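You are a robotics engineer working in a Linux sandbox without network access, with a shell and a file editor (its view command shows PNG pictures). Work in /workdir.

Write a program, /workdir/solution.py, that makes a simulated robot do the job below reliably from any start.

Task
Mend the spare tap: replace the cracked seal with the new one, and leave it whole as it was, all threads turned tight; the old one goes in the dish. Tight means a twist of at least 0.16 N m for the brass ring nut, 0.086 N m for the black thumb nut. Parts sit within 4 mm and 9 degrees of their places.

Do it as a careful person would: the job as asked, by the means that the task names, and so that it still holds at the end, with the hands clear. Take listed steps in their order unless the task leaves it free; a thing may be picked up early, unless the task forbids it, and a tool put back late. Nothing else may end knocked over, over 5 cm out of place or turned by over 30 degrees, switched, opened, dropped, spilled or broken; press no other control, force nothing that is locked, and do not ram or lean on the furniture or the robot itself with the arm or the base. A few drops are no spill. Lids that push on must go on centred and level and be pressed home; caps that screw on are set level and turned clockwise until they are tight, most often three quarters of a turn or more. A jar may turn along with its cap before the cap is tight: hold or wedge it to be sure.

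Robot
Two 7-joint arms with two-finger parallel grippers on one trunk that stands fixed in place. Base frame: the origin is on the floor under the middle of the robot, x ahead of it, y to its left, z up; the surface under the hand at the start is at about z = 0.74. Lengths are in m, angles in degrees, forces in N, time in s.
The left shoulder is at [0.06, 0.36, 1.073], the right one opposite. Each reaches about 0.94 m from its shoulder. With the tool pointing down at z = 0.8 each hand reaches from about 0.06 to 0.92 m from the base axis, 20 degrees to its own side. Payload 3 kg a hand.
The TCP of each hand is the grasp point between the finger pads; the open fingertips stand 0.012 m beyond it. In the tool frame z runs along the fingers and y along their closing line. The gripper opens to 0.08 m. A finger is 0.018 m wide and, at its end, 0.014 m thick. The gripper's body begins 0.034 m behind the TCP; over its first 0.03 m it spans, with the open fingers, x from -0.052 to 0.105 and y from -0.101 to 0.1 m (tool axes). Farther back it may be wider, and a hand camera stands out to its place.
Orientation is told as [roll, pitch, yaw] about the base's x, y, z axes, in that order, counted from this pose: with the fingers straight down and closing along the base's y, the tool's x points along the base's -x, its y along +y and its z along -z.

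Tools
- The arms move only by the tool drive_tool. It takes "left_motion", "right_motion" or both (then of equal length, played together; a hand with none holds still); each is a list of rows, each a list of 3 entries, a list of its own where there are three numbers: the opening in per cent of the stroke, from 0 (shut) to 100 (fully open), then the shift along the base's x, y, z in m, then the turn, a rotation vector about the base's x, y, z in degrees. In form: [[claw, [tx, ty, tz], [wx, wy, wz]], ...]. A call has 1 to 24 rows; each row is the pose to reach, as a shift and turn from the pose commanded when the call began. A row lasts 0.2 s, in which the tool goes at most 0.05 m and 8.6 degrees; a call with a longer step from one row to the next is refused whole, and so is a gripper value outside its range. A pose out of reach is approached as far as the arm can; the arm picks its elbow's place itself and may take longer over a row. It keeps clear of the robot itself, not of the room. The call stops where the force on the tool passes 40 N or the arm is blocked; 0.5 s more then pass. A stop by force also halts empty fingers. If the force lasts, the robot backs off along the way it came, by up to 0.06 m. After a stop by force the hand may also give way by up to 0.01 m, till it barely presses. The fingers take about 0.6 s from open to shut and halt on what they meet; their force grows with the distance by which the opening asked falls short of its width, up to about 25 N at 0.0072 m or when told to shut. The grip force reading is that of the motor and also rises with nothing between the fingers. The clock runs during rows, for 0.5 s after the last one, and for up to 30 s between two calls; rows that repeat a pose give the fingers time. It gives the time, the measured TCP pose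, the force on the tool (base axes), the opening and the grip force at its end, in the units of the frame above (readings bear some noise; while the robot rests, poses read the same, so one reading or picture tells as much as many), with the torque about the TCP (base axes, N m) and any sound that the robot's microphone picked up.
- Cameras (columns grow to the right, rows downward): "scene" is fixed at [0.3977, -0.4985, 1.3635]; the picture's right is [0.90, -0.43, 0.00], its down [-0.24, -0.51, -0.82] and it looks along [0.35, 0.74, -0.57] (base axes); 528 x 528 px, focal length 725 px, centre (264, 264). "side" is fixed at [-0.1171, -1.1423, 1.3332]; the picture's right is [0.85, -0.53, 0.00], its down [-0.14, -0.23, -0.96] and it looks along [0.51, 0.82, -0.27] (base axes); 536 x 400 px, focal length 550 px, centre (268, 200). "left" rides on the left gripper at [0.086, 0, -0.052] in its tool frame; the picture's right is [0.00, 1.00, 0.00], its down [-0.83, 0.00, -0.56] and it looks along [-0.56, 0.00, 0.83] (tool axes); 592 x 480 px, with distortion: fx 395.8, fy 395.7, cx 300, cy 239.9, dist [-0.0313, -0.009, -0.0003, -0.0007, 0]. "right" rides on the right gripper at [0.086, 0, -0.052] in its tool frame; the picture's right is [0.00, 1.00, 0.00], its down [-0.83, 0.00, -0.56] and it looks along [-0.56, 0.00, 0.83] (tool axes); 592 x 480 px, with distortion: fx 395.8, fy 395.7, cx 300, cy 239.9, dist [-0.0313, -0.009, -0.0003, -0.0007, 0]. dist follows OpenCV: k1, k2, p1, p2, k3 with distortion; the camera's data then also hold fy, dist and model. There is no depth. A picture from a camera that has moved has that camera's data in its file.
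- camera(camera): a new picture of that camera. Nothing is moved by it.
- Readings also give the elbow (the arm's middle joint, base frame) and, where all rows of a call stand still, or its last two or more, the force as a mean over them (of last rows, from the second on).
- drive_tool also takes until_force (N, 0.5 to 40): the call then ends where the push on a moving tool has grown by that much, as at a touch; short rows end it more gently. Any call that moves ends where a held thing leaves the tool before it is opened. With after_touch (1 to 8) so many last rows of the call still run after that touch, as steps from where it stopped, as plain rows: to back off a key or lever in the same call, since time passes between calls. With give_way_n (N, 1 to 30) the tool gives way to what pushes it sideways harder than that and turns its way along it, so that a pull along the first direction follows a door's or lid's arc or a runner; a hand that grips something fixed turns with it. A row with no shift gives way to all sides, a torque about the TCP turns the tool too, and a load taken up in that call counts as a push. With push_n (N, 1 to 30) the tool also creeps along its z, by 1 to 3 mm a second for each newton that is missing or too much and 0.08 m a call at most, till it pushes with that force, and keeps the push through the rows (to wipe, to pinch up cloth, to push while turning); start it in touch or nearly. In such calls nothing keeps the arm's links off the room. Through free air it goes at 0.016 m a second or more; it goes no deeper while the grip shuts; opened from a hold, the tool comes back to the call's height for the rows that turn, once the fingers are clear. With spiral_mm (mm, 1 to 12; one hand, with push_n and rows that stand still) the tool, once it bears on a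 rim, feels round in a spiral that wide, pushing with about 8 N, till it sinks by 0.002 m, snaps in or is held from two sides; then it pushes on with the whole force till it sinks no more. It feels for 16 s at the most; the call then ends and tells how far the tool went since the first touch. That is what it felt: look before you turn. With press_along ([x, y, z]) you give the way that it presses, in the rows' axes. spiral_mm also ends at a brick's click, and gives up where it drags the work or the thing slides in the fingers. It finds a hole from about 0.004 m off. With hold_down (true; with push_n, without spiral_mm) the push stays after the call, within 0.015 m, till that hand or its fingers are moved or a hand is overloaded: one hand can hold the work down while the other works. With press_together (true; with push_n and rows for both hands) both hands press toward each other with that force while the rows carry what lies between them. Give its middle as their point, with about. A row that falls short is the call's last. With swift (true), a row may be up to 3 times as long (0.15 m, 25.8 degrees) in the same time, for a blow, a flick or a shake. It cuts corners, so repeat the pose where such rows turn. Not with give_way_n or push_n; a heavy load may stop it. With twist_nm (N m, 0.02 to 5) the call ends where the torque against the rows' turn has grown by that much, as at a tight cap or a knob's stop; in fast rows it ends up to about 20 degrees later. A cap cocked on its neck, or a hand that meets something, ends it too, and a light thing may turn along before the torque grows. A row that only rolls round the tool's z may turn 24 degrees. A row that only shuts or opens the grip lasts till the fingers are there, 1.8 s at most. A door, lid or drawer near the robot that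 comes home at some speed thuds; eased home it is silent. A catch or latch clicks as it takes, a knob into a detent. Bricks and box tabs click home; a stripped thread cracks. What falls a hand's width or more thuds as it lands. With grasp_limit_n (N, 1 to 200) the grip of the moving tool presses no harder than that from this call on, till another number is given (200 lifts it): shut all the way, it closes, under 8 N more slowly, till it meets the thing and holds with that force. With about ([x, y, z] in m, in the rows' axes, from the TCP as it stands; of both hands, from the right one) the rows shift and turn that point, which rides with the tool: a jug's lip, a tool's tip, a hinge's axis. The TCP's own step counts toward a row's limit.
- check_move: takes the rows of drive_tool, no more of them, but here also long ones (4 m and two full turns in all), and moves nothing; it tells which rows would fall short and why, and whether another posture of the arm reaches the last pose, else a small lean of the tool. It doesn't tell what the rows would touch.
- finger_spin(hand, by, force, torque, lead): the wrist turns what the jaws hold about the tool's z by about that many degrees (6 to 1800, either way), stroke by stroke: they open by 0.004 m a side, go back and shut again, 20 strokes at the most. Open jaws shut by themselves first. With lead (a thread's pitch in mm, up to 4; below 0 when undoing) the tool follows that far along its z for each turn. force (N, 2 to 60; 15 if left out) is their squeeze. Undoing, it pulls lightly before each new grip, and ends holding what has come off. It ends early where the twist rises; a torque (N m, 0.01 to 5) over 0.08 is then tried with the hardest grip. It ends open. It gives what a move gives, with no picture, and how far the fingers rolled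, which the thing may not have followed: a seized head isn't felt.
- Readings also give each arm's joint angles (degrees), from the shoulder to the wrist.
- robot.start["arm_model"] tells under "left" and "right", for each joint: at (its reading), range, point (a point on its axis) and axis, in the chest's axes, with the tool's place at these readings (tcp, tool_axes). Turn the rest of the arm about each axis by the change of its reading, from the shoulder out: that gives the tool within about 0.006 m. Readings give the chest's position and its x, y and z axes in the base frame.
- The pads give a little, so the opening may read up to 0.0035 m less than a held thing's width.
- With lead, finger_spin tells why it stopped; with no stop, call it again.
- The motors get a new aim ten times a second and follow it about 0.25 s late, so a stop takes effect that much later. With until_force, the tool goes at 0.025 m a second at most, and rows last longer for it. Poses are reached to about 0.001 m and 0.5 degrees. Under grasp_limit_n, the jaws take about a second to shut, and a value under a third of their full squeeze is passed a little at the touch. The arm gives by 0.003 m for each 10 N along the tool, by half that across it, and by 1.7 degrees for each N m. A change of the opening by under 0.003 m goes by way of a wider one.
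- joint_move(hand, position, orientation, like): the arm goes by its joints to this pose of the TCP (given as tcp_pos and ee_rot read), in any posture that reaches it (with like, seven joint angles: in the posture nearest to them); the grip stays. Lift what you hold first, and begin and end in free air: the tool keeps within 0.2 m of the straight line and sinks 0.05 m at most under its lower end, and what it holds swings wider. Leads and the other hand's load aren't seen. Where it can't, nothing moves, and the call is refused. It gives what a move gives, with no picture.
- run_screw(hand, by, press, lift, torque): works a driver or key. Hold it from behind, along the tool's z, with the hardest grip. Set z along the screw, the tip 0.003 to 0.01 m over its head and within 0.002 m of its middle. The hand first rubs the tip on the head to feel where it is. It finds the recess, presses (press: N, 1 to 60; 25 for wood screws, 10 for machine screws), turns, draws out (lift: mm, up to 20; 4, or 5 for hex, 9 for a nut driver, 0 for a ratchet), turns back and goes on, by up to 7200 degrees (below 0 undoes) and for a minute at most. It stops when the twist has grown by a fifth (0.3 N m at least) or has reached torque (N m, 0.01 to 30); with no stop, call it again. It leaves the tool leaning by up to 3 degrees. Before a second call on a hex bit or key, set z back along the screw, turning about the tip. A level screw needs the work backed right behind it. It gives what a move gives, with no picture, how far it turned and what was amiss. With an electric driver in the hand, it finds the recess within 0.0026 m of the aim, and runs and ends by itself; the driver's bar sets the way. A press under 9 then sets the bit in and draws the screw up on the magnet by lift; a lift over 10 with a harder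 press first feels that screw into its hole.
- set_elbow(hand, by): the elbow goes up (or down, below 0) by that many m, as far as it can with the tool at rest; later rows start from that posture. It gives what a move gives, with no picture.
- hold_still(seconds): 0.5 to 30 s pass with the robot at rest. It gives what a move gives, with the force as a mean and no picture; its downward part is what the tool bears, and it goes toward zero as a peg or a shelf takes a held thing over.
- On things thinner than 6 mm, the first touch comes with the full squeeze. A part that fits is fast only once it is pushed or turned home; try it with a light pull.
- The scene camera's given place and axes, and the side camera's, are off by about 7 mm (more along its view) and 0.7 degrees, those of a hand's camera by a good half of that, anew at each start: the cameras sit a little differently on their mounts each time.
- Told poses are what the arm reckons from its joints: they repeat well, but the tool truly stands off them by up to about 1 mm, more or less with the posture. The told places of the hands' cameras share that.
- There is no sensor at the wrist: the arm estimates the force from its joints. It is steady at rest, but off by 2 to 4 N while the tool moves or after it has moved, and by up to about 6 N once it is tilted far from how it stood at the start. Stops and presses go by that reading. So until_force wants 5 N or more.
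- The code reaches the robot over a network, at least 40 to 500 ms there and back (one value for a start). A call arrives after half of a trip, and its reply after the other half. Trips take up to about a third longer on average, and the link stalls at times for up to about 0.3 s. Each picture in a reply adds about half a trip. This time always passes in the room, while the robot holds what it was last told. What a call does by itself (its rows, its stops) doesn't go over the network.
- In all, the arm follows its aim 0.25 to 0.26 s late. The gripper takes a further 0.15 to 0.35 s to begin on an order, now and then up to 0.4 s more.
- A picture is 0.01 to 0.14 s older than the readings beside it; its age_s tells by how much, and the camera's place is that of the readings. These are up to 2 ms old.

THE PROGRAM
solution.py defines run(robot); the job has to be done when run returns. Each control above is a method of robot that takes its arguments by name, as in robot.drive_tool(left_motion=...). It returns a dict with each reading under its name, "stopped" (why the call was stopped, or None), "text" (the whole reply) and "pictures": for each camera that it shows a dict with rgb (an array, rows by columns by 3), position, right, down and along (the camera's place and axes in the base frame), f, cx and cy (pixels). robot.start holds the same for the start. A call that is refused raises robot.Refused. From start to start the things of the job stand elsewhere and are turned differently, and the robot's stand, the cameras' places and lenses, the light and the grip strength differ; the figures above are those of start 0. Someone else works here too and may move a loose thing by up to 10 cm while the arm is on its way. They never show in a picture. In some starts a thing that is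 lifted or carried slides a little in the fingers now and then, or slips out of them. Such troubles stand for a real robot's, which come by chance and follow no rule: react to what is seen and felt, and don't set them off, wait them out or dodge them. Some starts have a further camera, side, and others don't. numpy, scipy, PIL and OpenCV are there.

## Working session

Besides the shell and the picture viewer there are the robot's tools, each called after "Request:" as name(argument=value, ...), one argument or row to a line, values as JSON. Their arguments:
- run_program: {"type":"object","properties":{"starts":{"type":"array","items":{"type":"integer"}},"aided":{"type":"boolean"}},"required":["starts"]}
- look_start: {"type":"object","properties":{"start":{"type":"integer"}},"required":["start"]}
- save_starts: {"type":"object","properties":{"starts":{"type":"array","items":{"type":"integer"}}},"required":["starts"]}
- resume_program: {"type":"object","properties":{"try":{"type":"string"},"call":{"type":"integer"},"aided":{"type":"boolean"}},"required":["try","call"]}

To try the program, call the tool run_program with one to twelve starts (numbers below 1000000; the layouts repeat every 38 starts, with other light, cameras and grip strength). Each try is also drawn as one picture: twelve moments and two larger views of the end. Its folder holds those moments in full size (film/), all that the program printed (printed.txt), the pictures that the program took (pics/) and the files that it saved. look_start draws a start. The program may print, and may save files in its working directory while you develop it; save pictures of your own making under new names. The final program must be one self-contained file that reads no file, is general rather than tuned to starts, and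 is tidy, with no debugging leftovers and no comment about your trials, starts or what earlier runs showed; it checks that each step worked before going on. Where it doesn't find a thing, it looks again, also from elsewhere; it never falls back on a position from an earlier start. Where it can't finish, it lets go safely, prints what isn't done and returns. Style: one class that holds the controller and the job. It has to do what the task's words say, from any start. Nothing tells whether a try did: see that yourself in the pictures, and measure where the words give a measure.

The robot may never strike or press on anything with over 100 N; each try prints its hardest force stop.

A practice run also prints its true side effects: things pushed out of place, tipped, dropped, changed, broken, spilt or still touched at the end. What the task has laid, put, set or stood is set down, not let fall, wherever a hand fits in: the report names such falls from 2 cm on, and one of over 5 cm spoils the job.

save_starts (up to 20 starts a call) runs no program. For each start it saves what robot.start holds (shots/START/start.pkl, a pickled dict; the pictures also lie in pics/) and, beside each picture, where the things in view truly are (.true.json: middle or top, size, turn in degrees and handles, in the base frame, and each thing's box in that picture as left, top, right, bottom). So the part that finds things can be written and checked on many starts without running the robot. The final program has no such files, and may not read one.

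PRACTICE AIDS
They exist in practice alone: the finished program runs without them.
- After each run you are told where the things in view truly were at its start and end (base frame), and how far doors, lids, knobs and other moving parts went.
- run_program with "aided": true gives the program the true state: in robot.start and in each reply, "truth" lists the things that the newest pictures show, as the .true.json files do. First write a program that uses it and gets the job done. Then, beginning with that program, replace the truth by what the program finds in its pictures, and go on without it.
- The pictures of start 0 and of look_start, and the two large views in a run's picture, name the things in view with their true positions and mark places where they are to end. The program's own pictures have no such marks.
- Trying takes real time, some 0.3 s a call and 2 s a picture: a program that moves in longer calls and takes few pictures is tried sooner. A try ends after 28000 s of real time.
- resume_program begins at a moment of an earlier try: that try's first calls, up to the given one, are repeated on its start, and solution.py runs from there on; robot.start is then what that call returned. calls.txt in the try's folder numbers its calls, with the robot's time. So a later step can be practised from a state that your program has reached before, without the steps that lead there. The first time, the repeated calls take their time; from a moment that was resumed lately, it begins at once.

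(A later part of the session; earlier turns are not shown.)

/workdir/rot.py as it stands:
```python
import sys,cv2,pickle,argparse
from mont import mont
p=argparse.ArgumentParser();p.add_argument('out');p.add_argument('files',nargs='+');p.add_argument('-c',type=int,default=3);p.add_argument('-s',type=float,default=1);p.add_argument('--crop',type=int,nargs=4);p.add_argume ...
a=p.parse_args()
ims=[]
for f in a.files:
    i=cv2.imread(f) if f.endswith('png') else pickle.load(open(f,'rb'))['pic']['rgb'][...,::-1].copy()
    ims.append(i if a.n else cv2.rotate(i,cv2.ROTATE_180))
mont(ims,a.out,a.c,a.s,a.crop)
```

```bash
cd /workdir; cat runs/012_start1/printed.txt | cut -c1-260; ls shots/0 shots/0/pics; cat shots/0/pics/*left.true.json | head -120; cat mont.py summ.py
```

```text
[566.5] move: p=[0.5496, -0.3, 1.0] r=[0.2, -0.1, -0.1] F=[-1.4, 0.1, -1.3] T=[-0.19, -0.03, 0.03] w=0.0801 gf=0.1 q=[10.8, -4.1, -3.8, 134.7, -0.1, 49.3, 7.2] stop=None
[568.5] move: p=[0.6195, 0.2998, 0.8999] r=[0.6, 50.2, 120.5] F=[-1.2, 0.3, 3.8] T=[0.1, -0.24, 0.16] w=0.0485 gf=22.4 q=[16.3, 16.6, -18.8, 130.8, 88.8, 47.3, 45.9] stop=None
[570.1] move: p=[0.62, 0.3007, 0.7699] r=[0.0, 49.9, 120.0] F=[0.3, 1.5, 1.1] T=[-0.17, 0.01, 0.07] w=0.0485 gf=22.0 q=[14.0, 35.8, -16.2, 123.6, 102.5, 50.6, 30.8] stop=None
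[571.9] move: p=[0.6202, 0.2999, 0.7553] r=[-0.1, 49.9, 119.9] F=[-1.5, 0.7, 4.3] T=[0.26, -0.11, 0.31] w=0.0485 gf=21.9 q=[13.5, 37.9, -15.7, 122.6, 103.8, 50.8, 29.4] stop=stopped in row 5 (left hand): the force on the tool changed by as much as was asked; t
[573.2] drive_tool: p=[0.6202, 0.2998, 0.7553] r=[-0.1, 49.9, 119.9] F=[-0.1, -0.1, 2.0] T=[0.21, -0.1, 0.2] w=0.0644 gf=0.1 q=[13.5, 37.9, -15.7, 122.6, 103.8, 50.8, 29.4] stop=None
     T cracked seal [0.622, 0.296, 0.744] -90.0 0 [0.74, 0.749]
[574.4] move: p=[0.6204, 0.2999, 0.8599] r=[0.0, 49.7, 120.0] F=[-1.4, 0.1, 2.0] T=[0.15, -0.09, 0.19] w=0.0644 gf=0.1 q=[15.3, 22.2, -17.4, 129.1, 93.4, 47.4, 40.6] stop=None
[576.5] move: p=[0.6821, 0.0426, 0.86] r=[-0.1, 50.3, 119.9] F=[-2.1, 1.1, 1.0] T=[-0.07, -0.18, 0.23] w=0.0644 gf=0.0 q=[31.1, 35.8, -5.8, 105.9, 104.5, 28.6, 53.2] stop=None
[581.5] move: p=[0.6824, 0.0442, 0.7575] r=[-0.4, 50.0, 119.6] F=[0.9, -1.2, 2.1] T=[0.25, -0.08, 0.1] w=0.0644 gf=0.1 q=[30.5, 48.8, -5.9, 98.8, 114.5, 31.0, 42.3] stop=None
[583.3] drive_tool: p=[0.6824, 0.0443, 0.7571] r=[-0.4, 50.0, 119.6] F=[0.5, -1.4, 2.6] T=[0.32, -0.01, 0.12] w=0.0485 gf=22.0 q=[30.5, 48.9, -5.9, 98.8, 114.5, 31.0, 42.3] stop=None
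     T new seal [0.685, 0.039, 0.745] -109.0 0 [0.74, 0.749]
[584.7] move: p=[0.6821, 0.0428, 0.8992] r=[0.2, 50.0, 120.2] F=[-1.6, 0.8, 0.7] T=[0.01, -0.15, 0.18] w=0.0485 gf=21.8 q=[31.0, 31.1, -5.5, 107.8, 98.7, 27.5, 59.4] stop=None
[586.2] move: p=[0.7932, 0.1197, 0.9011] r=[0.2, 50.1, 120.2] F=[-0.4, 0.5, 0.9] T=[0.02, -0.03, 0.21] w=0.0485 gf=21.4 q=[24.3, 42.6, -12.1, 90.1, 85.6, 38.8, 70.3] stop=None
     T new seal [0.796, 0.114, 0.888] -109.0 0 [0.884, 0.893]
[590.0] move: p=[0.7936, 0.1188, 0.8403] r=[0.2, 50.1, 120.2] F=[-1.8, 0.7, 2.3] T=[0.13, -0.06, 0.16] w=0.0485 gf=21.8 q=[22.3, 49.3, -9.4, 86.7, 89.6, 37.3, 64.8] stop=stopped in row 15 (left hand): the force on the tool changed by as much as was asked; the 
     T new seal [0.796, 0.113, 0.827] -109.0 6 [0.819, 0.836]
[591.3] drive_tool: p=[0.7937, 0.1197, 0.8402] r=[0.2, 50.1, 120.2] F=[-1.4, 0.1, 2.2] T=[0.03, -0.24, 0.11] w=0.0644 gf=0.0 q=[22.3, 49.2, -9.4, 86.8, 89.7, 37.4, 64.7] stop=None
[592.4] move: p=[0.7927, 0.1186, 0.9197] r=[0.3, 50.0, 120.3] F=[-0.5, 0.6, 2.0] T=[-0.06, -0.09, 0.3] w=0.0644 gf=0.0 q=[23.7, 40.5, -11.1, 90.8, 82.9, 38.3, 72.6] stop=None
     T new seal [0.796, 0.114, 0.823] -109.0 16 [0.809, 0.837]
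[595.6] move: p=[0.7409, 0.2993, 0.9497] r=[-0.1, -0.3, 89.6] F=[-0.1, 0.1, 2.1] T=[0.14, -0.25, 0.05] w=0.0644 gf=0.1 q=[35.1, 36.1, -36.5, 93.0, 23.8, 58.9, 81.0] stop=None
[598.7] move: p=[0.7391, 0.4007, 0.9504] r=[-0.1, 0.2, 0.0] F=[1.9, -0.3, 1.7] T=[0.22, -0.02, 0.24] w=0.0644 gf=0.1 q=[15.9, 32.1, -23.1, 93.9, 14.4, 57.2, -11.9] stop=None
[602.5] move: p=[0.7407, 0.4497, 0.9304] r=[-0.1, 0.0, -123.8] F=[1.4, 0.8, 1.3] T=[0.01, 0.08, 0.19] w=0.0405 gf=0.1 q=[-5.2, 32.5, -2.7, 93.3, 1.6, 54.3, -132.3] stop=None
[603.9] move: p=[0.7565, 0.4916, 0.8598] r=[-0.1, 0.1, -124.2] F=[1.4, 1.0, 2.4] T=[0.21, -0.08, 0.04] w=0.0405 gf=0.0 q=[-8.7, 42.4, -2.4, 87.6, 1.9, 50.0, -135.9] stop=None
[608.4] move: p=[0.758, 0.4917, 0.7712] r=[0.3, -0.2, -123.7] F=[0.3, 1.6, 2.7] T=[-0.07, -0.13, 0.19] w=0.0405 gf=0.0 q=[-9.7, 52.0, -1.3, 85.0, 2.0, 43.0, -135.6] stop=None
[609.9] drive_tool: p=[0.758, 0.4918, 0.7713] r=[0.3, -0.2, -123.7] F=[0.3, 1.6, 2.4] T=[0.01, -0.11, 0.08] w=0.0168 gf=21.6 q=[-9.7, 52.0, -1.3, 85.0, 2.0, 42.9, -135.6] stop=None
     T swivel spout [0.753, 0.485, 0.774] -124.0 0 [0.74, 0.809]
[611.5] move: p=[0.7571, 0.4911, 0.92] r=[-0.2, 0.0, -124.1] F=[0.3, 0.0, 0.6] T=[0.21, -0.14, 0.2] w=0.0168 gf=21.9 q=[-8.7, 37.4, -2.4, 86.6, 1.6, 56.1, -135.7] stop=None
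     T swivel spout [0.753, 0.485, 0.923] -124.0 1 [0.888, 0.958]
[614.5] move: p=[0.7646, 0.0702, 0.92] r=[0.5, 0.2, -125.1] F=[1.1, 0.5, -1.4] T=[-0.03, -0.06, 0.02] w=0.0168 gf=22.1 q=[19.9, 48.4, 3.8, 67.8, -3.3, 63.3, -101.2] stop=None
     T swivel spout [0.76, 0.064, 0.923] -125.0 0 [0.888, 0.958]
[618.6] move: p=[0.7636, 0.0694, 0.854] r=[0.1, 0.1, -125.1] F=[0.9, 0.2, 1.3] T=[0.3, 0.05, 0.06] w=0.0168 gf=22.0 q=[21.0, 53.7, 2.1, 68.2, -2.1, 58.1, -101.7] stop=stopped in row 16 (left hand): the force on the tool changed by as much as was asked; the com
     T swivel spout [0.759, 0.063, 0.856] -125.0 4 [0.816, 0.897]
[620.0] drive_tool: p=[0.7638, 0.0693, 0.8542] r=[0.1, 0.1, -125.1] F=[0.9, 0.5, 2.7] T=[0.28, -0.03, 0.0] w=0.0399 gf=0.0 q=[21.0, 53.7, 2.1, 68.2, -2.1, 58.0, -101.7] stop=None
[621.1] move: p=[0.7638, 0.0703, 0.9301] r=[-0.1, 0.0, -125.1] F=[0.6, 0.3, 2.2] T=[0.09, 0.1, 0.1] w=0.0399 gf=0.1 q=[20.6, 48.0, 2.8, 66.7, -2.3, 65.4, -101.7] stop=None
     T swivel spout [0.756, 0.059, 0.839] -126.0 11 [0.787, 0.891]
[623.7] move: p=[0.6998, -0.0402, 0.9304] r=[0.0, -40.2, 59.8] F=[-1.8, -1.5, -1.6] T=[0.19, -0.18, 0.31] w=0.0801 gf=0.1 q=[0.7, 32.8, 29.1, 108.7, 43.0, 12.4, -78.4] stop=None
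[626.8] move: p=[0.6289, 0.1907, 0.9008] r=[-0.2, -0.4, -29.5] F=[1.8, -1.1, 2.1] T=[0.37, 0.0, 0.16] w=0.0639 gf=0.1 q=[31.4, 21.3, -15.3, 117.8, 8.8, 41.6, -19.0] stop=None
[633.3] move: p=[0.6294, 0.1915, 0.7537] r=[0.1, 0.3, -33.3] F=[-0.9, -0.4, 1.9] T=[0.36, -0.26, 0.2] w=0.0639 gf=0.0 q=[26.6, 39.2, -9.3, 114.6, 12.6, 27.4, -25.2] stop=None
[635.0] drive_tool: p=[0.6293, 0.1915, 0.7533] r=[0.1, 0.3, -33.2] F=[-0.5, -0.5, 1.7] T=[0.35, -0.32, 0.27] w=0.0445 gf=22.0 q=[26.6, 39.3, -9.4, 114.6, 12.6, 27.3, -25.2] stop=None
     T brass ring nut [0.629, 0.191, 0.746] -3.0 0 [0.74, 0.752]
[636.6] move: p=[0.6291, 0.191, 0.9004] r=[0.1, -0.1, -33.2] F=[0.7, 0.5, 1.2] T=[0.07, -0.1, -0.02] w=0.0445 gf=21.4 q=[30.9, 21.4, -14.8, 117.6, 7.9, 41.9, -22.0] stop=None
[639.8] move: p=[0.7954, 0.1147, 0.8995] r=[-0.3, -0.1, 59.6] F=[-0.5, -0.3, 2.6] T=[0.02, -0.21, 0.18] w=0.0445 gf=21.9 q=[32.8, 56.3, -24.6, 60.8, 22.1, 66.7, 69.2] stop=None
     T brass ring nut [0.795, 0.115, 0.892] 90.0 1 [0.885, 0.898]
[642.4] move: p=[0.7955, 0.1153, 0.8762] r=[-0.2, -0.3, 60.2] F=[0.0, -0.1, 2.2] T=[0.21, -0.31, 0.21] w=0.0445 gf=22.0 q=[32.6, 58.1, -24.1, 61.0, 22.3, 64.7, 69.7] stop=stopped in row 9 (left hand): the force on the tool changed by as much as was asked; the 
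     T brass ring nut [0.795, 0.116, 0.869] 90.0 1 [0.862, 0.875]
shots/0:
pics
start.pkl

shots/0/pics:
000_left.json
000_left.png
000_left.true.json
000_right.json
000_right.png
000_right.true.json
000_scene.json
000_scene.png
000_scene.true.json
000_side.json
000_side.png
000_side.true.json
{"time_s": 0.0, "things": [{"name": "new seal", "centre": [0.781, -0.02, 0.744], "size": [0.05, 0.05, 0.009], "yaw": -22.0, "tilt": 0, "foot_top_z": [0.74, 0.749], "box": [46, 279, 87, 311]}, {"name": "swivel spout", "centre": [0.759, 0.063, 0.814], "size": [0.176, 0.05, 0.069], "yaw": -125.0, "tilt": 1, "foot_top_z": [0.778, 0.85], "box": [20, 265, 179, 356]}, {"name": "chrome handle", "centre": [0.761, 0.115, 0.858], "size": [0.028, 0.096, 0.012], "yaw": -90.0, "tilt": 0, "foot_top_z": [0.852, 0.864], "box": [113, 319, 142, 358]}, {"name": "brass ring nut", "centre": [0.795, 0.115, 0.832], "size": [0.045, 0.052, 0.012], "yaw": -90.0, "tilt": 0, "foot_top_z": [0.826, 0.838], "box": [123, 336, 169, 368]}, {"name": "chrome dome", "centre": [0.795, 0.115, 0.845], "size": [0.047, 0.047, 0.012], "yaw": -90.0, "tilt": 0, "foot_top_z": [0.838, 0.851], "box": [123, 346, 165, 376]}, {"name": "black thumb nut", "centre": [0.795, 0.115, 0.871], "size": [0.021, 0.021, 0.014], "yaw": -90.0, "tilt": 0, "foot_top_z": [0.864, 0.878]}, {"name": "cracked seal", "centre": [0.795, 0.115, 0.775], "size": [0.05, 0.05, 0.009], "yaw": -90.0, "tilt": 0, "foot_top_z": [0.771, 0.78], "box": [142, 304, 181, 327]}, {"name": "dish inside", "top": [0.776, 0.256, 0.744], "size": [0.09, 0.075], "yaw": -88.0}, {"name": "short siphon", "centre": [0.76, -0.17, 0.827], "size": [0.042, 0.042, 0.146], "yaw": -90.0, "tilt": 0, "foot_top_z": [0.754, 0.9]}, {"name": "air valve", "centre": [0.64, -0.19, 0.756], "size": [0.014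, 0.014, 0.019], "yaw": -90.0, "tilt": 0, "foot_top_z": [0.747, 0.766]}, {"name": "wooden valve holder", "centre": [0.64, -0.19, 0.748], "size": [0.04, 0.04, 0.016], "yaw": -90.0, "tilt": 0, "foot_top_z": [0.74, 0.756]}, {"name": "wooden siphon holder", "centre": [0.76, -0.17, 0.77], "size": [0.07, 0.07, 0.06], "yaw": -90.0, "tilt": 0, "foot_top_z": [0.74, 0.8]}, {"name": "pump chamber", "centre": [0.725, -0.27, 0.764], "size": [0.058, 0.058, 0.049], "yaw": -90.0, "tilt": 0, "foot_top_z": [0.74, 0.789]}, {"name": "neck gasket", "centre": [0.635, -0.285, 0.747], "size": [0.048, 0.048, 0.014], "yaw": -90.0, "tilt": 0, "foot_top_z": [0.74, 0.754]}, {"name": "dish", "centre": [0.776, 0.256, 0.751], "size": [0.1, 0.085, 0.022], "yaw": -88.0, "tilt": 0, "foot_top_z": [0.74, 0.762], "box": [228, 267, 309, 326]}]}import sys,cv2,numpy as np
def mont(files,out,cols=3,scale=1.0,crop=None):
    ims=[cv2.imread(f) if isinstance(f,str) else f for f in files]
    if crop: ims=[i[crop[1]:crop[3],crop[0]:crop[2]] for i in ims]
    ims=[cv2.resize(i,None,fx=scale,fy=scale,interpolation=cv2.INTER_CUBIC if scale>1 else cv2.INTER_AREA) for i in ims]
    h=max(i.shape[0] for i in ims); w=max(i.shape[1] for i in ims)
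    rows=(len(ims)+cols-1)//cols
    M=np.zeros((rows*h,cols*w,3),np.uint8)
    for k,i in enumerate(ims): M[k//cols*h:k//cols*h+i.shape[0],k%cols*w:k%cols*w+i.shape[1]]=i
    cv2.imwrite(out,M)
if __name__=='__main__':
    import argparse
    p=argparse.ArgumentParser();p.add_argument('out');p.add_argument('files',nargs='+');p.add_argument('-c',type=int,default=3);p.add_argument('-s',type=float,default=1);p.add_argument('--crop',type=int,nargs=4)
    a=p.parse_args();mont(a.files,a.out,a.c,a.s,a.crop)
import json,glob,pickle,os
for s in range(38):
    T={}
    for f in glob.glob(f'shots/{s}/pics/*.true.json'):
        for t in json.load(open(f))['things']: T[t['name']]=t
    st=pickle.load(open(f'shots/{s}/start.pkl','rb'))
    def g(n):
        t=T.get(n)
        return '-' if t is None else f"{t.get('centre',t.get('top'))}{t['yaw']:.0f}"
    print(s, list(st['pictures'])[3:], 'nut',g('black thumb nut'),'h',g('chrome handle'),'sp',g('swivel spout'),'new',g('new seal'),'dish',g('dish'))
    print('     ', [ (n,t.get('centre')) for n,t in T.items() if n not in('black thumb nut','chrome handle','swivel spout','new seal','dish','dish inside','chrome dome','brass ring nut','cracked seal')])
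st=pickle.load(open(f'shots/0/start.pkl','rb'))
for k,v in st.items():
    if k!='pictures': print(k,v)
print({k:v for k,v in st['pictures']['left'].items() if k!='rgb'})
```

View /workdir/start0/pics/000_left.png

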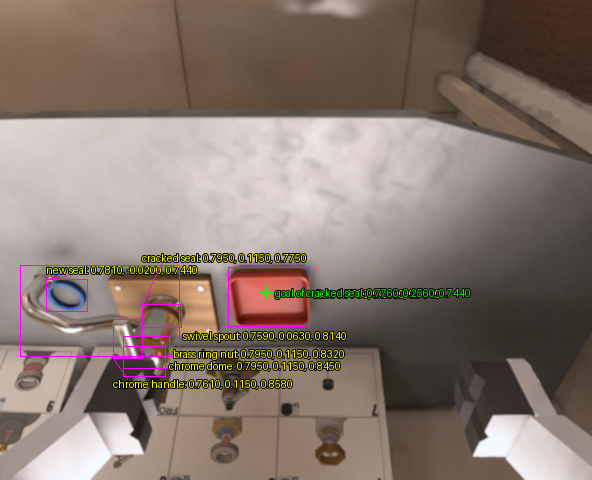

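View /workdir/runs/012_start1/film.png

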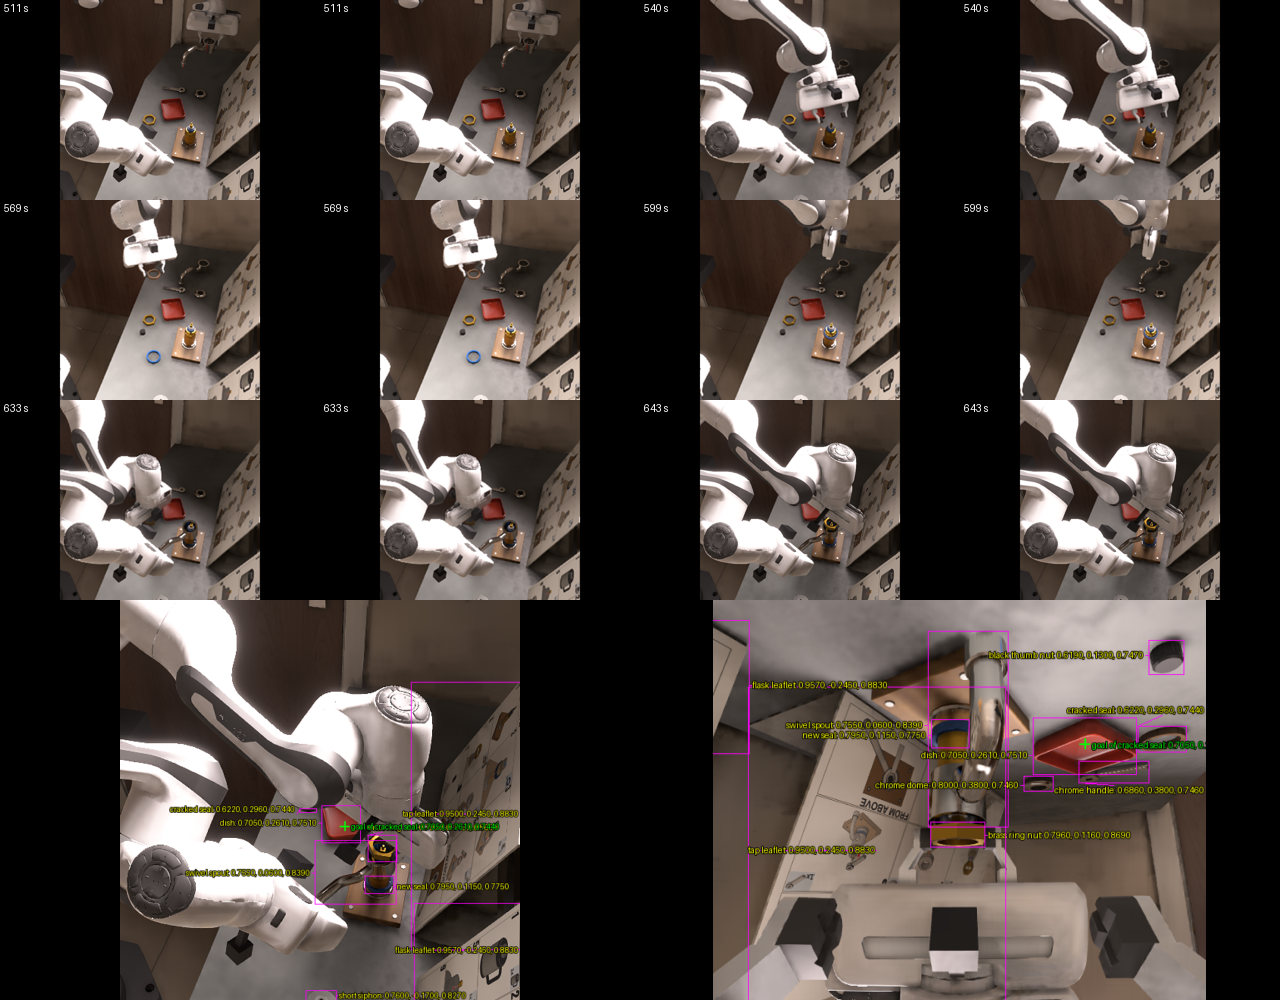

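```bash
cd /workdir; cat runs/013_start1/printed.txt | cut -c1-200; cat runs/007_start1/printed.txt | cut -c1-330 | tail -20
```

```text
cmd [ 0.18 -0.3   0.  ] meas [0.4 0.  1.2] F [0.4, 0.4, 0.8] [-0.1, 49.7, 119.6] None
cmd [ 0.35 -0.61  0.  ] meas [0.4 0.  1.2] F [0.4, 0.4, 0.8] [-0.1, 49.7, 119.6] None
cmd [ 0.53 -0.91  0.  ] meas [ 0.6 -0.7  1.1] F [0.2, 1.2, 1.1] [-0.1, 49.6, 119.6] None
cmd [ 0.7  -1.21  0.  ] meas [ 0.5 -0.7  1.1] F [0.1, 1.4, 0.8] [-0.1, 49.6, 119.6] None
cmd [ 0.88 -1.52  0.  ] meas [ 0.5 -0.7  1.1] F [0.0, 1.6, 0.9] [-0.1, 49.7, 119.6] None
cmd [ 0.7  -1.21  0.  ] meas [ 0.5 -0.7  1.1] F [0.0, 1.5, 0.8] [-0.1, 49.7, 119.6] None
cmd [ 0.53 -0.91  0.  ] meas [ 0.5 -0.7  1.1] F [0.0, 1.3, 0.9] [-0.1, 49.7, 119.6] None
cmd [ 0.35 -0.61  0.  ] meas [ 0.5 -0.7  1.1] F [0.0, 1.5, 0.9] [-0.1, 49.7, 119.6] None
cmd [ 0.18 -0.3   0.  ] meas [ 0.2 -0.3  1. ] F [-0.2, 0.2, 0.9] [-0.1, 49.7, 119.6] None
cmd [0. 0. 0.] meas [ 0.2 -0.3  1. ] F [-0.2, 0.1, 0.9] [-0.1, 49.7, 119.6] None
cmd [-0.18  0.3   0.  ] meas [0.1 0.2 0.8] F [1.1, -1.7, 1.3] [-0.1, 49.7, 119.5] None
cmd [-0.35  0.61  0.  ] meas [0.2 0.3 0.8] F [1.3, -1.7, 1.7] [-0.1, 49.7, 119.6] None
cmd [-0.53  0.91  0.  ] meas [0.1 0.2 0.7] F [4.2, -2.1, 1.4] [-0.2, 49.8, 119.6] None
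cmd [-0.7   1.21  0.  ] meas [0.1 0.2 0.7] F [4.2, -2.0, 1.4] [-0.2, 49.8, 119.5] None
cmd [-0.88  1.52  0.  ] meas [0.1 0.3 0.7] F [5.6, -3.6, 1.1] [-0.2, 49.8, 119.5] None
cmd [-0.7   1.21  0.  ] meas [0.1 0.3 0.7] F [5.7, -3.5, 1.0] [-0.2, 49.8, 119.5] None
cmd [-0.53  0.91  0.  ] meas [0.1 0.2 0.8] F [4.3, -2.2, 1.3] [-0.2, 49.8, 119.5] None
cmd [-0.35  0.61  0.  ] meas [0.1 0.2 0.8] F [4.2, -2.2, 1.3] [-0.2, 49.8, 119.5] None
cmd [-0.18  0.3   0.  ] meas [0.1 0.2 0.8] F [4.1, -2.3, 1.3] [-0.2, 49.8, 119.5] None
cmd [0. 0. 0.] meas [0.2 0.2 0.6] F [-0.3, 0.2, 1.5] [-0.1, 49.7, 119.6] None
cmd [0.3  0.17 0.  ] meas [0.2 0.2 0.7] F [-0.6, 0.3, 1.3] [-0.1, 49.7, 119.6] None
cmd [0.61 0.35 0.  ] meas [0.1 0.2 0.7] F [-0.5, 0.5, 1.3] [-0.1, 49.7, 119.6] None
cmd [0.91 0.52 0.  ] meas [0.8 0.4 0.7] F [-1.2, -2.3, 2.0] [0.0, 49.7, 119.6] None
cmd [1.21 0.7  0.  ] meas [0.9 0.4 0.7] F [-1.2, -2.7, 2.1] [0.0, 49.7, 119.6] None
cmd [1.52 0.87 0.  ] meas [0.9 0.4 0.6] F [-1.1, -2.7, 2.1] [0.0, 49.7, 119.6] None
cmd [1.21 0.7  0.  ] meas [0.9 0.4 0.6] F [-1.1, -2.6, 2.0] [0.0, 49.7, 119.6] None
cmd [0.91 0.52 0.  ] meas [0.9 0.4 0.5] F [-1.1, -2.7, 2.0] [0.0, 49.7, 119.6] None
cmd [0.61 0.35 0.  ] meas [0.9 0.3 0.5] F [-0.8, -0.8, 2.0] [-0.1, 49.7, 119.6] None
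cmd [0.3  0.17 0.  ] meas [0.1 0.2 0.6] F [0.9, 0.2, 1.8] [-0.2, 49.7, 119.6] None
cmd [0. 0. 0.] meas [0.1 0.1 0.6] F [1.1, 0.2, 1.8] [-0.1, 49.7, 119.6] None
cmd [-0.3  -0.17  0.  ] meas [0.1 0.1 0.6] F [1.0, 0.1, 1.7] [-0.1, 49.7, 119.6] None
cmd [-0.61 -0.35  0.  ] meas [0.  0.  0.6] F [3.0, 0.4, 1.6] [-0.2, 49.7, 119.6] None
cmd [-0.91 -0.52  0.  ] meas [ 0.  -0.1  0.6] F [3.1, 0.5, 1.6] [-0.2, 49.7, 119.6] None
cmd [-1.21 -0.7   0.  ] meas [ 0.  -0.1  0.6] F [3.1, 0.5, 1.8] [-0.2, 49.7, 119.6] None
cmd [-1.52 -0.87  0.  ] meas [ 0.  -0.1  0.6] F [6.5, 0.7, 1.1] [-0.3, 49.7, 119.6] None
cmd [-1.21 -0.7   0.  ] meas [ 0.  -0.1  0.7] F [6.5, 0.5, 1.1] [-0.3, 49.7, 119.6] None
cmd [-0.91 -0.52  0.  ] meas [ 0.  -0.1  0.8] F [3.7, 0.6, 1.7] [-0.2, 49.7, 119.6] None
cmd [-0.61 -0.35  0.  ] meas [ 0.  -0.1  0.8] F [3.7, 0.5, 1.7] [-0.2, 49.7, 119.6] None
cmd [-0.3  -0.17  0.  ] meas [ 0.  -0.1  0.8] F [3.7, 0.5, 1.8] [-0.2, 49.7, 119.6] None
cmd [0. 0. 0.] meas [ 0.1 -0.2  0.7] F [0.4, 0.3, 1.7] [-0.1, 49.7, 119.6] None
cmd [  0.   0. 100.] meas [ -0.6   0.4 100.8] F [-0.7, 1.0, 0.7] [-0.1, 49.7, 119.6] None
cmd [  0.   0. 100.] meas [ -0.5   0.5 100.5] F [-0.5, 1.5, 1.1] [-0.1, 49.7, 119.6] None
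cmd [  0.2   0.  100. ] meas [ -0.5   0.5 100.5] F [-0.7, 1.4, 0.9] [-0.1, 49.7, 119.6] None
cmd [  0.4   0.  100. ] meas [ -0.5   0.5 100.6] F [-0.6, 1.4, 1.1] [-0.1, 49.7, 119.6] None
cmd [  0.6   0.  100. ] meas [  0.4   0.9 100.6] F [-0.5, 1.1, 1.2] [-0.1, 49.7, 119.6] None
cmd [  0.4   0.  100. ] meas [  0.4   0.8 100.9] F [-0.7, 0.9, 1.5] [-0.1, 49.7, 119.6] None
cmd [  0.2   0.  100. ] meas [  0.4   0.8 100.8] F [-0.5, 0.9, 1.6] [-0.1, 49.7, 119.6] None
cmd [  0.   0. 100.] meas [ -0.5   0.1 100.9] F [-0.9, 0.6, 2.3] [-0.1, 49.7, 119.6] None
cmd [ 0.  0. 97.] meas [-0.6  0.6 97.8] F [-0.7, 0.8, 1.7] [-0.1, 49.7, 119.6] None
cmd [ 0.  0. 94.] meas [-0.6  0.4 94.6] F [-0.8, 0.5, 2.8] [-0.1, 49.7, 119.6] None
cmd [ 0.  0. 91.] meas [-0.5  0.5 91.6] F [-0.8, 0.5, 2.2] [-0.1, 49.7, 119.6] None
cmd [ 0.  0. 94.] meas [-0.7  0.4 94.7] F [-0.5, 0.9, 1.3] [-0.1, 49.7, 119.6] None
cmd [  0.   0. 124.] meas [ -0.5   0.5 124.3] F [-0.7, 0.1, 1.0] [-0.1, 49.6, 119.6] None
cmd [ 30.  30. 124.] meas [ 30.2  30.1 124.5] F [-1.2, -0.3, 3.5] [-0.1, 49.7, 119.6] None
cmd [  0.   0. 124.] meas [  0.1   0.2 125. ] F [-0.1, 0.2, 2.0] [-0.1, 49.7, 119.6] None
cmd [  0.   0. 124.] meas [  0.2   0.4 124.9] F [0.2, -0.2, 2.1] [-0.1, 49.7, 119.6] None
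cmd [  0.   0. 124.] meas [  0.2   0.4 124.9] F [0.4, -0.1, 2.1] [-0.1, 49.7, 119.6] None
cmd [  0.   0. 104.] meas [ -0.6   0.3 104.2] F [0.4, -0.6, 2.0] [-0.1, 49.7, 119.6] None
cmd [  0.   0. 104.] meas [ -0.1   0.4 104.7] F [0.4, -0.1, 2.4] [-0.1, 49.7, 119.6] None
[194.1] finger_spin: p=[0.7957, 0.1147, 0.8897] r=[0.5, -0.1, 90.1] F=[0.0, -0.1, 2.6] T=[0.01, 0.01, 0.0] w=0.0201 gf=12.2 q=[26.0, 56.0, -13.0, 59.7, 11.8, 66.0, 103.8] stop=it has come off its thread and is still held
    >> ['fingers rolled: -900.0', 'strokes: 6', 'stopped: it has come off its thread and is still held']
     T black thumb nut [0.795, 0.115, 0.881] -18.0 1 [0.874, 0.888]
[196.5] move: p=[0.7956, 0.1152, 0.9151] r=[0.5, -0.2, 90.1] F=[0.9, 0.2, 1.4] T=[0.16, 0.03, -0.04] w=0.0199 gf=21.6 q=[26.0, 54.2, -13.2, 59.0, 11.5, 68.4, 103.9] stop=None
     T black thumb nut [0.795, 0.115, 0.906] -18.0 1 [0.899, 0.913]
```

```bash
cd /workdir; python3 summ.py | head -76 | grep -v '^   ' | cut -c1-220; cat runs/008_start1/printed.txt | cut -c1-330 | tail -22
```

```text
0 ['side'] nut [0.795, 0.115, 0.871]-90 h [0.761, 0.115, 0.858]-90 sp [0.759, 0.063, 0.814]-125 new [0.781, -0.02, 0.744]-22 dish [0.776, 0.256, 0.751]-88
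1 ['side'] nut [0.795, 0.115, 0.871]-90 h [0.761, 0.115, 0.858]-90 sp [0.759, 0.063, 0.814]-125 new [0.685, 0.039, 0.744]-109 dish [0.705, 0.261, 0.751]-68
2 ['side'] nut [0.795, 0.115, 0.871]-90 h [0.761, 0.115, 0.858]-90 sp [0.759, 0.063, 0.814]-125 new [0.693, 0.024, 0.744]-62 dish [0.705, 0.222, 0.751]-119
3 ['side'] nut [0.795, 0.115, 0.871]-90 h [0.761, 0.115, 0.858]-90 sp [0.759, 0.063, 0.814]-125 new [0.716, -0.037, 0.744]103 dish [0.741, 0.275, 0.751]-109
4 ['side'] nut [0.795, 0.165, 0.871]-90 h [0.761, 0.165, 0.858]-90 sp [0.759, 0.113, 0.814]-125 new [0.677, 0.325, 0.744]15 dish [0.796, 0.308, 0.751]-88
5 ['side'] nut [0.795, 0.115, 0.871]-90 h [0.761, 0.115, 0.858]-90 sp [0.759, 0.063, 0.814]-125 new [0.656, 0.06, 0.744]85 dish -
6 ['side'] nut [0.795, 0.115, 0.871]-90 h [0.761, 0.115, 0.858]-90 sp [0.759, 0.063, 0.814]-125 new [0.672, 0.124, 0.744]2 dish [0.692, 0.254, 0.751]-74
7 ['side'] nut [0.795, 0.115, 0.871]-90 h [0.761, 0.115, 0.858]-90 sp [0.759, 0.063, 0.814]-125 new [0.75, -0.009, 0.744]17 dish -
8 ['side'] nut [0.795, 0.115, 0.871]-90 h [0.761, 0.115, 0.858]-90 sp [0.759, 0.063, 0.814]-125 new [0.702, 0.018, 0.744]92 dish [0.738, 0.276, 0.751]-98
9 ['side'] nut [0.795, 0.115, 0.871]-90 h [0.761, 0.115, 0.858]-90 sp [0.759, 0.063, 0.814]-125 new [0.64, -0.044, 0.744]178 dish -
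10 ['side'] nut [0.795, 0.115, 0.871]-90 h [0.761, 0.115, 0.858]-90 sp [0.759, 0.063, 0.814]-125 new [0.67, 0.089, 0.744]-116 dish [0.73, 0.264, 0.751]-108
11 ['side'] nut [0.795, 0.115, 0.871]-90 h [0.761, 0.115, 0.858]-90 sp [0.759, 0.063, 0.814]-125 new [0.641, 0.006, 0.744]87 dish [0.664, 0.128, 0.751]163
12 ['side'] nut [0.795, 0.215, 0.871]-90 h [0.761, 0.215, 0.858]-90 sp [0.759, 0.163, 0.814]-125 new [0.648, 0.192, 0.744]140 dish -
13 ['side'] nut [0.795, 0.115, 0.871]-90 h [0.761, 0.115, 0.858]-90 sp [0.759, 0.063, 0.814]-125 new [0.715, -0.054, 0.744]104 dish -
14 ['side'] nut [0.795, 0.115, 0.871]-90 h [0.761, 0.115, 0.858]-90 sp [0.759, 0.063, 0.814]-125 new [0.688, 0.029, 0.744]64 dish [0.76, 0.304, 0.751]-114
15 ['side'] nut [0.795, 0.215, 0.871]-90 h [0.761, 0.215, 0.858]-90 sp [0.759, 0.163, 0.814]-125 new [0.704, 0.068, 0.744]55 dish [0.709, 0.371, 0.751]-126
16 ['side'] nut [0.795, 0.115, 0.871]-90 h [0.761, 0.115, 0.858]-90 sp [0.759, 0.063, 0.814]-125 new [0.642, 0.155, 0.744]-34 dish [0.711, 0.292, 0.751]-72
17 ['side'] nut [0.795, 0.165, 0.871]-90 h [0.761, 0.165, 0.858]-90 sp [0.759, 0.113, 0.814]-125 new [0.699, 0.102, 0.744]-89 dish [0.679, 0.278, 0.751]23
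18 ['side'] nut [0.795, 0.165, 0.871]-90 h [0.761, 0.165, 0.858]-90 sp [0.759, 0.113, 0.814]-125 new [0.663, 0.008, 0.744]-149 dish -
19 ['side'] nut [0.795, 0.115, 0.871]-90 h [0.761, 0.115, 0.858]-90 sp [0.759, 0.063, 0.814]-125 new [0.671, 0.068, 0.744]-119 dish [0.703, 0.275, 0.751]60
20 ['side'] nut [0.795, 0.165, 0.871]-90 h [0.761, 0.165, 0.858]-90 sp [0.759, 0.113, 0.814]-125 new [0.661, 0.22, 0.744]-159 dish -
21 ['side'] nut [0.795, 0.165, 0.871]-90 h [0.761, 0.165, 0.858]-90 sp [0.759, 0.113, 0.814]-125 new [0.657, -0.009, 0.744]147 dish [0.78, 0.31, 0.751]-89
22 ['side'] nut [0.795, 0.115, 0.871]-90 h [0.761, 0.115, 0.858]-90 sp [0.759, 0.063, 0.814]-125 new [0.725, -0.034, 0.744]31 dish -
23 ['side'] nut [0.795, 0.115, 0.871]-90 h [0.761, 0.115, 0.858]-90 sp [0.759, 0.063, 0.814]-125 new [0.606, -0.002, 0.744]-41 dish [0.792, 0.273, 0.751]-91
24 ['side'] nut [0.795, 0.115, 0.871]-90 h [0.761, 0.115, 0.858]-90 sp [0.759, 0.063, 0.814]-125 new [0.744, -0.083, 0.744]-39 dish -
25 ['side'] nut [0.795, 0.115, 0.871]-90 h [0.761, 0.115, 0.858]-90 sp [0.759, 0.063, 0.814]-125 new [0.759, -0.05, 0.744]39 dish [0.686, 0.26, 0.751]19
26 ['side'] nut [0.795, 0.115, 0.871]-90 h [0.761, 0.115, 0.858]-90 sp [0.759, 0.063, 0.814]-125 new [0.648, 0.015, 0.744]110 dish -
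27 ['side'] nut [0.795, 0.115, 0.871]-90 h [0.761, 0.115, 0.858]-90 sp [0.759, 0.063, 0.814]-125 new [0.668, 0.039, 0.744]91 dish -
28 ['side'] nut [0.795, 0.115, 0.871]-90 h [0.761, 0.115, 0.858]-90 sp [0.759, 0.063, 0.814]-125 new [0.699, 0.073, 0.744]106 dish -
29 ['side'] nut [0.795, 0.115, 0.871]-90 h [0.761, 0.115, 0.858]-90 sp [0.759, 0.063, 0.814]-125 new [0.675, 0.149, 0.744]85 dish -
30 ['side'] nut [0.795, 0.165, 0.871]-90 h [0.761, 0.165, 0.858]-90 sp [0.759, 0.113, 0.814]-125 new [0.623, 0.156, 0.744]33 dish -
31 ['side'] nut [0.795, 0.115, 0.871]-90 h [0.761, 0.115, 0.858]-90 sp [0.759, 0.063, 0.814]-125 new [0.676, 0.159, 0.744]-115 dish [0.65, 0.008, 0.751]-74
32 ['side'] nut [0.795, 0.115, 0.871]-90 h [0.761, 0.115, 0.858]-90 sp [0.759, 0.063, 0.814]-125 new [0.63, 0.007, 0.744]24 dish -
33 ['side'] nut [0.795, 0.115, 0.871]-90 h [0.761, 0.115, 0.858]-90 sp [0.759, 0.063, 0.814]-125 new [0.661, 0.064, 0.744]-135 dish [0.682, 0.193, 0.751]-115
34 ['side'] nut [0.795, 0.115, 0.871]-90 h [0.761, 0.115, 0.858]-90 sp [0.759, 0.063, 0.814]-125 new [0.734, -0.046, 0.744]-87 dish -
35 ['side'] nut [0.795, 0.115, 0.871]-90 h [0.761, 0.115, 0.858]-90 sp [0.759, 0.063, 0.814]-125 new [0.647, -0.066, 0.744]-63 dish [0.715, 0.303, 0.751]-113
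36 ['side'] nut [0.845, 0.215, 0.871]-90 h [0.811, 0.215, 0.858]-90 sp [0.809, 0.163, 0.814]-125 new [0.676, 0.146, 0.744]136 dish -
37 ['side'] nut [0.795, 0.115, 0.871]-90 h [0.761, 0.115, 0.858]-90 sp [0.759, 0.063, 0.814]-125 new [0.682, -0.033, 0.744]84 dish -
[236.5] move: p=[0.7953, 0.1138, 0.8957] r=[0.0, 0.0, -0.3] F=[0.1, 0.2, 0.7] T=[-0.02, -0.15, -0.11] w=0.0462 gf=22.2 q=[17.4, 54.3, 1.9, 60.8, -1.6, 65.0, 18.9] stop=None
     T chrome dome [0.795, 0.114, 0.89] -90.0 0 [0.884, 0.897]
[238.1] move: p=[0.7954, 0.1139, 0.9297] r=[0.0, 0.0, -0.3] F=[0.0, 1.5, 1.1] T=[-0.02, -0.2, -0.06] w=0.0462 gf=21.6 q=[17.4, 52.2, 1.9, 59.5, -1.6, 68.4, 18.8] stop=None
[240.1] move: p=[0.8, 0.3796, 0.9291] r=[-0.2, 0.1, 0.0] F=[-0.2, -0.3, 3.2] T=[-0.19, -0.09, 0.42] w=0.0462 gf=21.9 q=[-1.1, 43.1, -0.7, 75.5, 0.7, 61.5, -1.9] stop=None
[241.9] move: p=[0.7998, 0.3798, 0.7614] r=[-0.1, 0.1, 0.1] F=[-0.8, 0.4, 1.1] T=[0.1, -0.24, 0.23] w=0.0462 gf=22.0 q=[-1.1, 58.7, -0.6, 73.7, 0.8, 47.7, -1.9] stop=None
[243.6] move: p=[0.8009, 0.3804, 0.7535] r=[0.0, -0.1, 0.1] F=[0.5, 0.8, 1.4] T=[0.07, 0.02, 0.15] w=0.0462 gf=22.2 q=[-1.1, 59.9, -0.6, 72.9, 0.7, 47.1, -1.9] stop=stopped in row 3 (left hand): the force on the tool changed by as much as was asked; the commanded pose now lies on the row's line, as far along as the tool got
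[244.8] drive_tool: p=[0.7999, 0.3801, 0.7535] r=[0.0, -0.1, 0.1] F=[0.3, 0.7, 1.5] T=[0.11, 0.05, -0.02] w=0.0682 gf=0.2 q=[-1.1, 59.6, -0.6, 73.3, 0.7, 46.9, -1.8] stop=None
[246.4] move: p=[0.8003, 0.3808, 0.9299] r=[0.0, -0.1, 0.1] F=[1.0, -0.2, 2.3] T=[0.05, 0.11, 0.19] w=0.0682 gf=0.0 q=[-1.0, 42.8, -0.8, 75.8, 0.5, 61.2, -1.8] stop=None
     T chrome dome [0.8, 0.38, 0.746] -90.0 0 [0.74, 0.752]
[249.5] move: p=[0.7948, 0.1149, 0.9194] r=[0.1, 0.2, -90.4] F=[0.0, 0.9, 2.3] T=[-0.09, -0.11, 0.06] w=0.0682 gf=0.1 q=[8.9, 53.6, 16.3, 60.3, -14.3, 67.9, -66.1] stop=None
[253.8] move: p=[0.7945, 0.115, 0.8404] r=[0.1, 0.1, -89.7] F=[-0.5, -0.8, 2.5] T=[0.22, -0.11, 0.33] w=0.0682 gf=0.0 q=[9.4, 59.6, 15.2, 61.2, -15.1, 60.9, -65.1] stop=None
[255.6] drive_tool: p=[0.7957, 0.1151, 0.8407] r=[0.1, 0.0, -89.7] F=[4.6, -0.6, 2.3] T=[0.16, -0.04, 0.4] w=0.0513 gf=21.8 q=[9.4, 59.7, 15.2, 60.9, -15.0, 61.0, -65.2] stop=None
[257.1] drive_tool: p=[0.7958, 0.1151, 0.8408] r=[0.1, -0.1, -70.0] F=[5.4, -0.1, 3.1] T=[0.07, -0.1, -0.13] w=0.0513 gf=21.6 q=[11.1, 59.3, 12.1, 61.0, -11.9, 60.6, -46.7] stop=None
     T brass ring nut [0.795, 0.115, 0.832] -70.0 0 [0.826, 0.838]
[258.1] drive_tool: p=[0.7959, 0.1151, 0.8409] r=[0.0, -0.2, -49.7] F=[6.3, -0.3, 1.9] T=[0.31, 0.11, 0.07] w=0.0513 gf=22.3 q=[13.1, 58.9, 8.9, 61.2, -8.6, 60.2, -27.7] stop=None
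     T brass ring nut [0.795, 0.115, 0.832] -50.0 0 [0.826, 0.838]
[259.2] drive_tool: p=[0.796, 0.1152, 0.841] r=[-0.1, -0.4, -29.9] F=[5.7, -0.4, 0.6] T=[0.13, 0.1, 0.05] w=0.0513 gf=22.3 q=[14.9, 58.6, 5.7, 61.5, -5.4, 59.8, -9.3] stop=None
     T brass ring nut [0.795, 0.115, 0.832] -30.0 0 [0.826, 0.838]
[260.7] drive_tool: p=[0.796, 0.1151, 0.8411] r=[-0.1, -0.4, -29.9] F=[1.8, -0.2, 0.6] T=[0.12, 0.04, 0.1] w=0.0683 gf=0.0 q=[15.0, 58.7, 5.6, 61.4, -5.4, 59.9, -9.3] stop=None
[327.1] finger_spin: p=[0.7956, 0.1149, 0.8444] r=[-0.8, 0.2, 90.2] F=[0.8, 0.2, 1.0] T=[0.25, -0.08, 0.15] w=0.0656 gf=0.0 q=[26.7, 58.5, -13.6, 62.4, 13.3, 59.6, 103.1] stop=None
    >> ['fingers rolled: -840.0', 'strokes: 6']
     T brass ring nut [0.795, 0.115, 0.836] 89.0 0 [0.83, 0.842]Exception ignored on flushing sys.stdout:
BrokenPipeError: [Errno 32] Broken pipe
```

```bash
cd /workdir; ls runs/011_start1 runs/010_start1; python3 rot.py v/a.png runs/011_start1/{5,6,7,8}_left.pkl runs/012_start1/{2,3}_left.pkl -c 3 -s 1
```

```text
runs/010_start1:
1_left.pkl
2_left.pkl
3_right.pkl
4_left.pkl
5_right.pkl
6_left.pkl
calls.txt
film
film.png
pics
printed.txt
solution.py

runs/011_start1:
1_left.pkl
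2_left.pkl
3_left.pkl
4_left.pkl
5_right.pkl
6_left.pkl
7_right.pkl
calls.txt
film
film.png
pics
printed.txt
solution.pyTraceback (most recent call last):
  File "/workdir/rot.py", line 7, in <module>
    i=cv2.imread(f) if f.endswith('png') else pickle.load(open(f,'rb'))['pic']['rgb'][...,::-1].copy()
                                                          ~~~~^^^^^^^^
FileNotFoundError: [Errno 2] No such file or directory: 'runs/011_start1/5_left.pkl'
```

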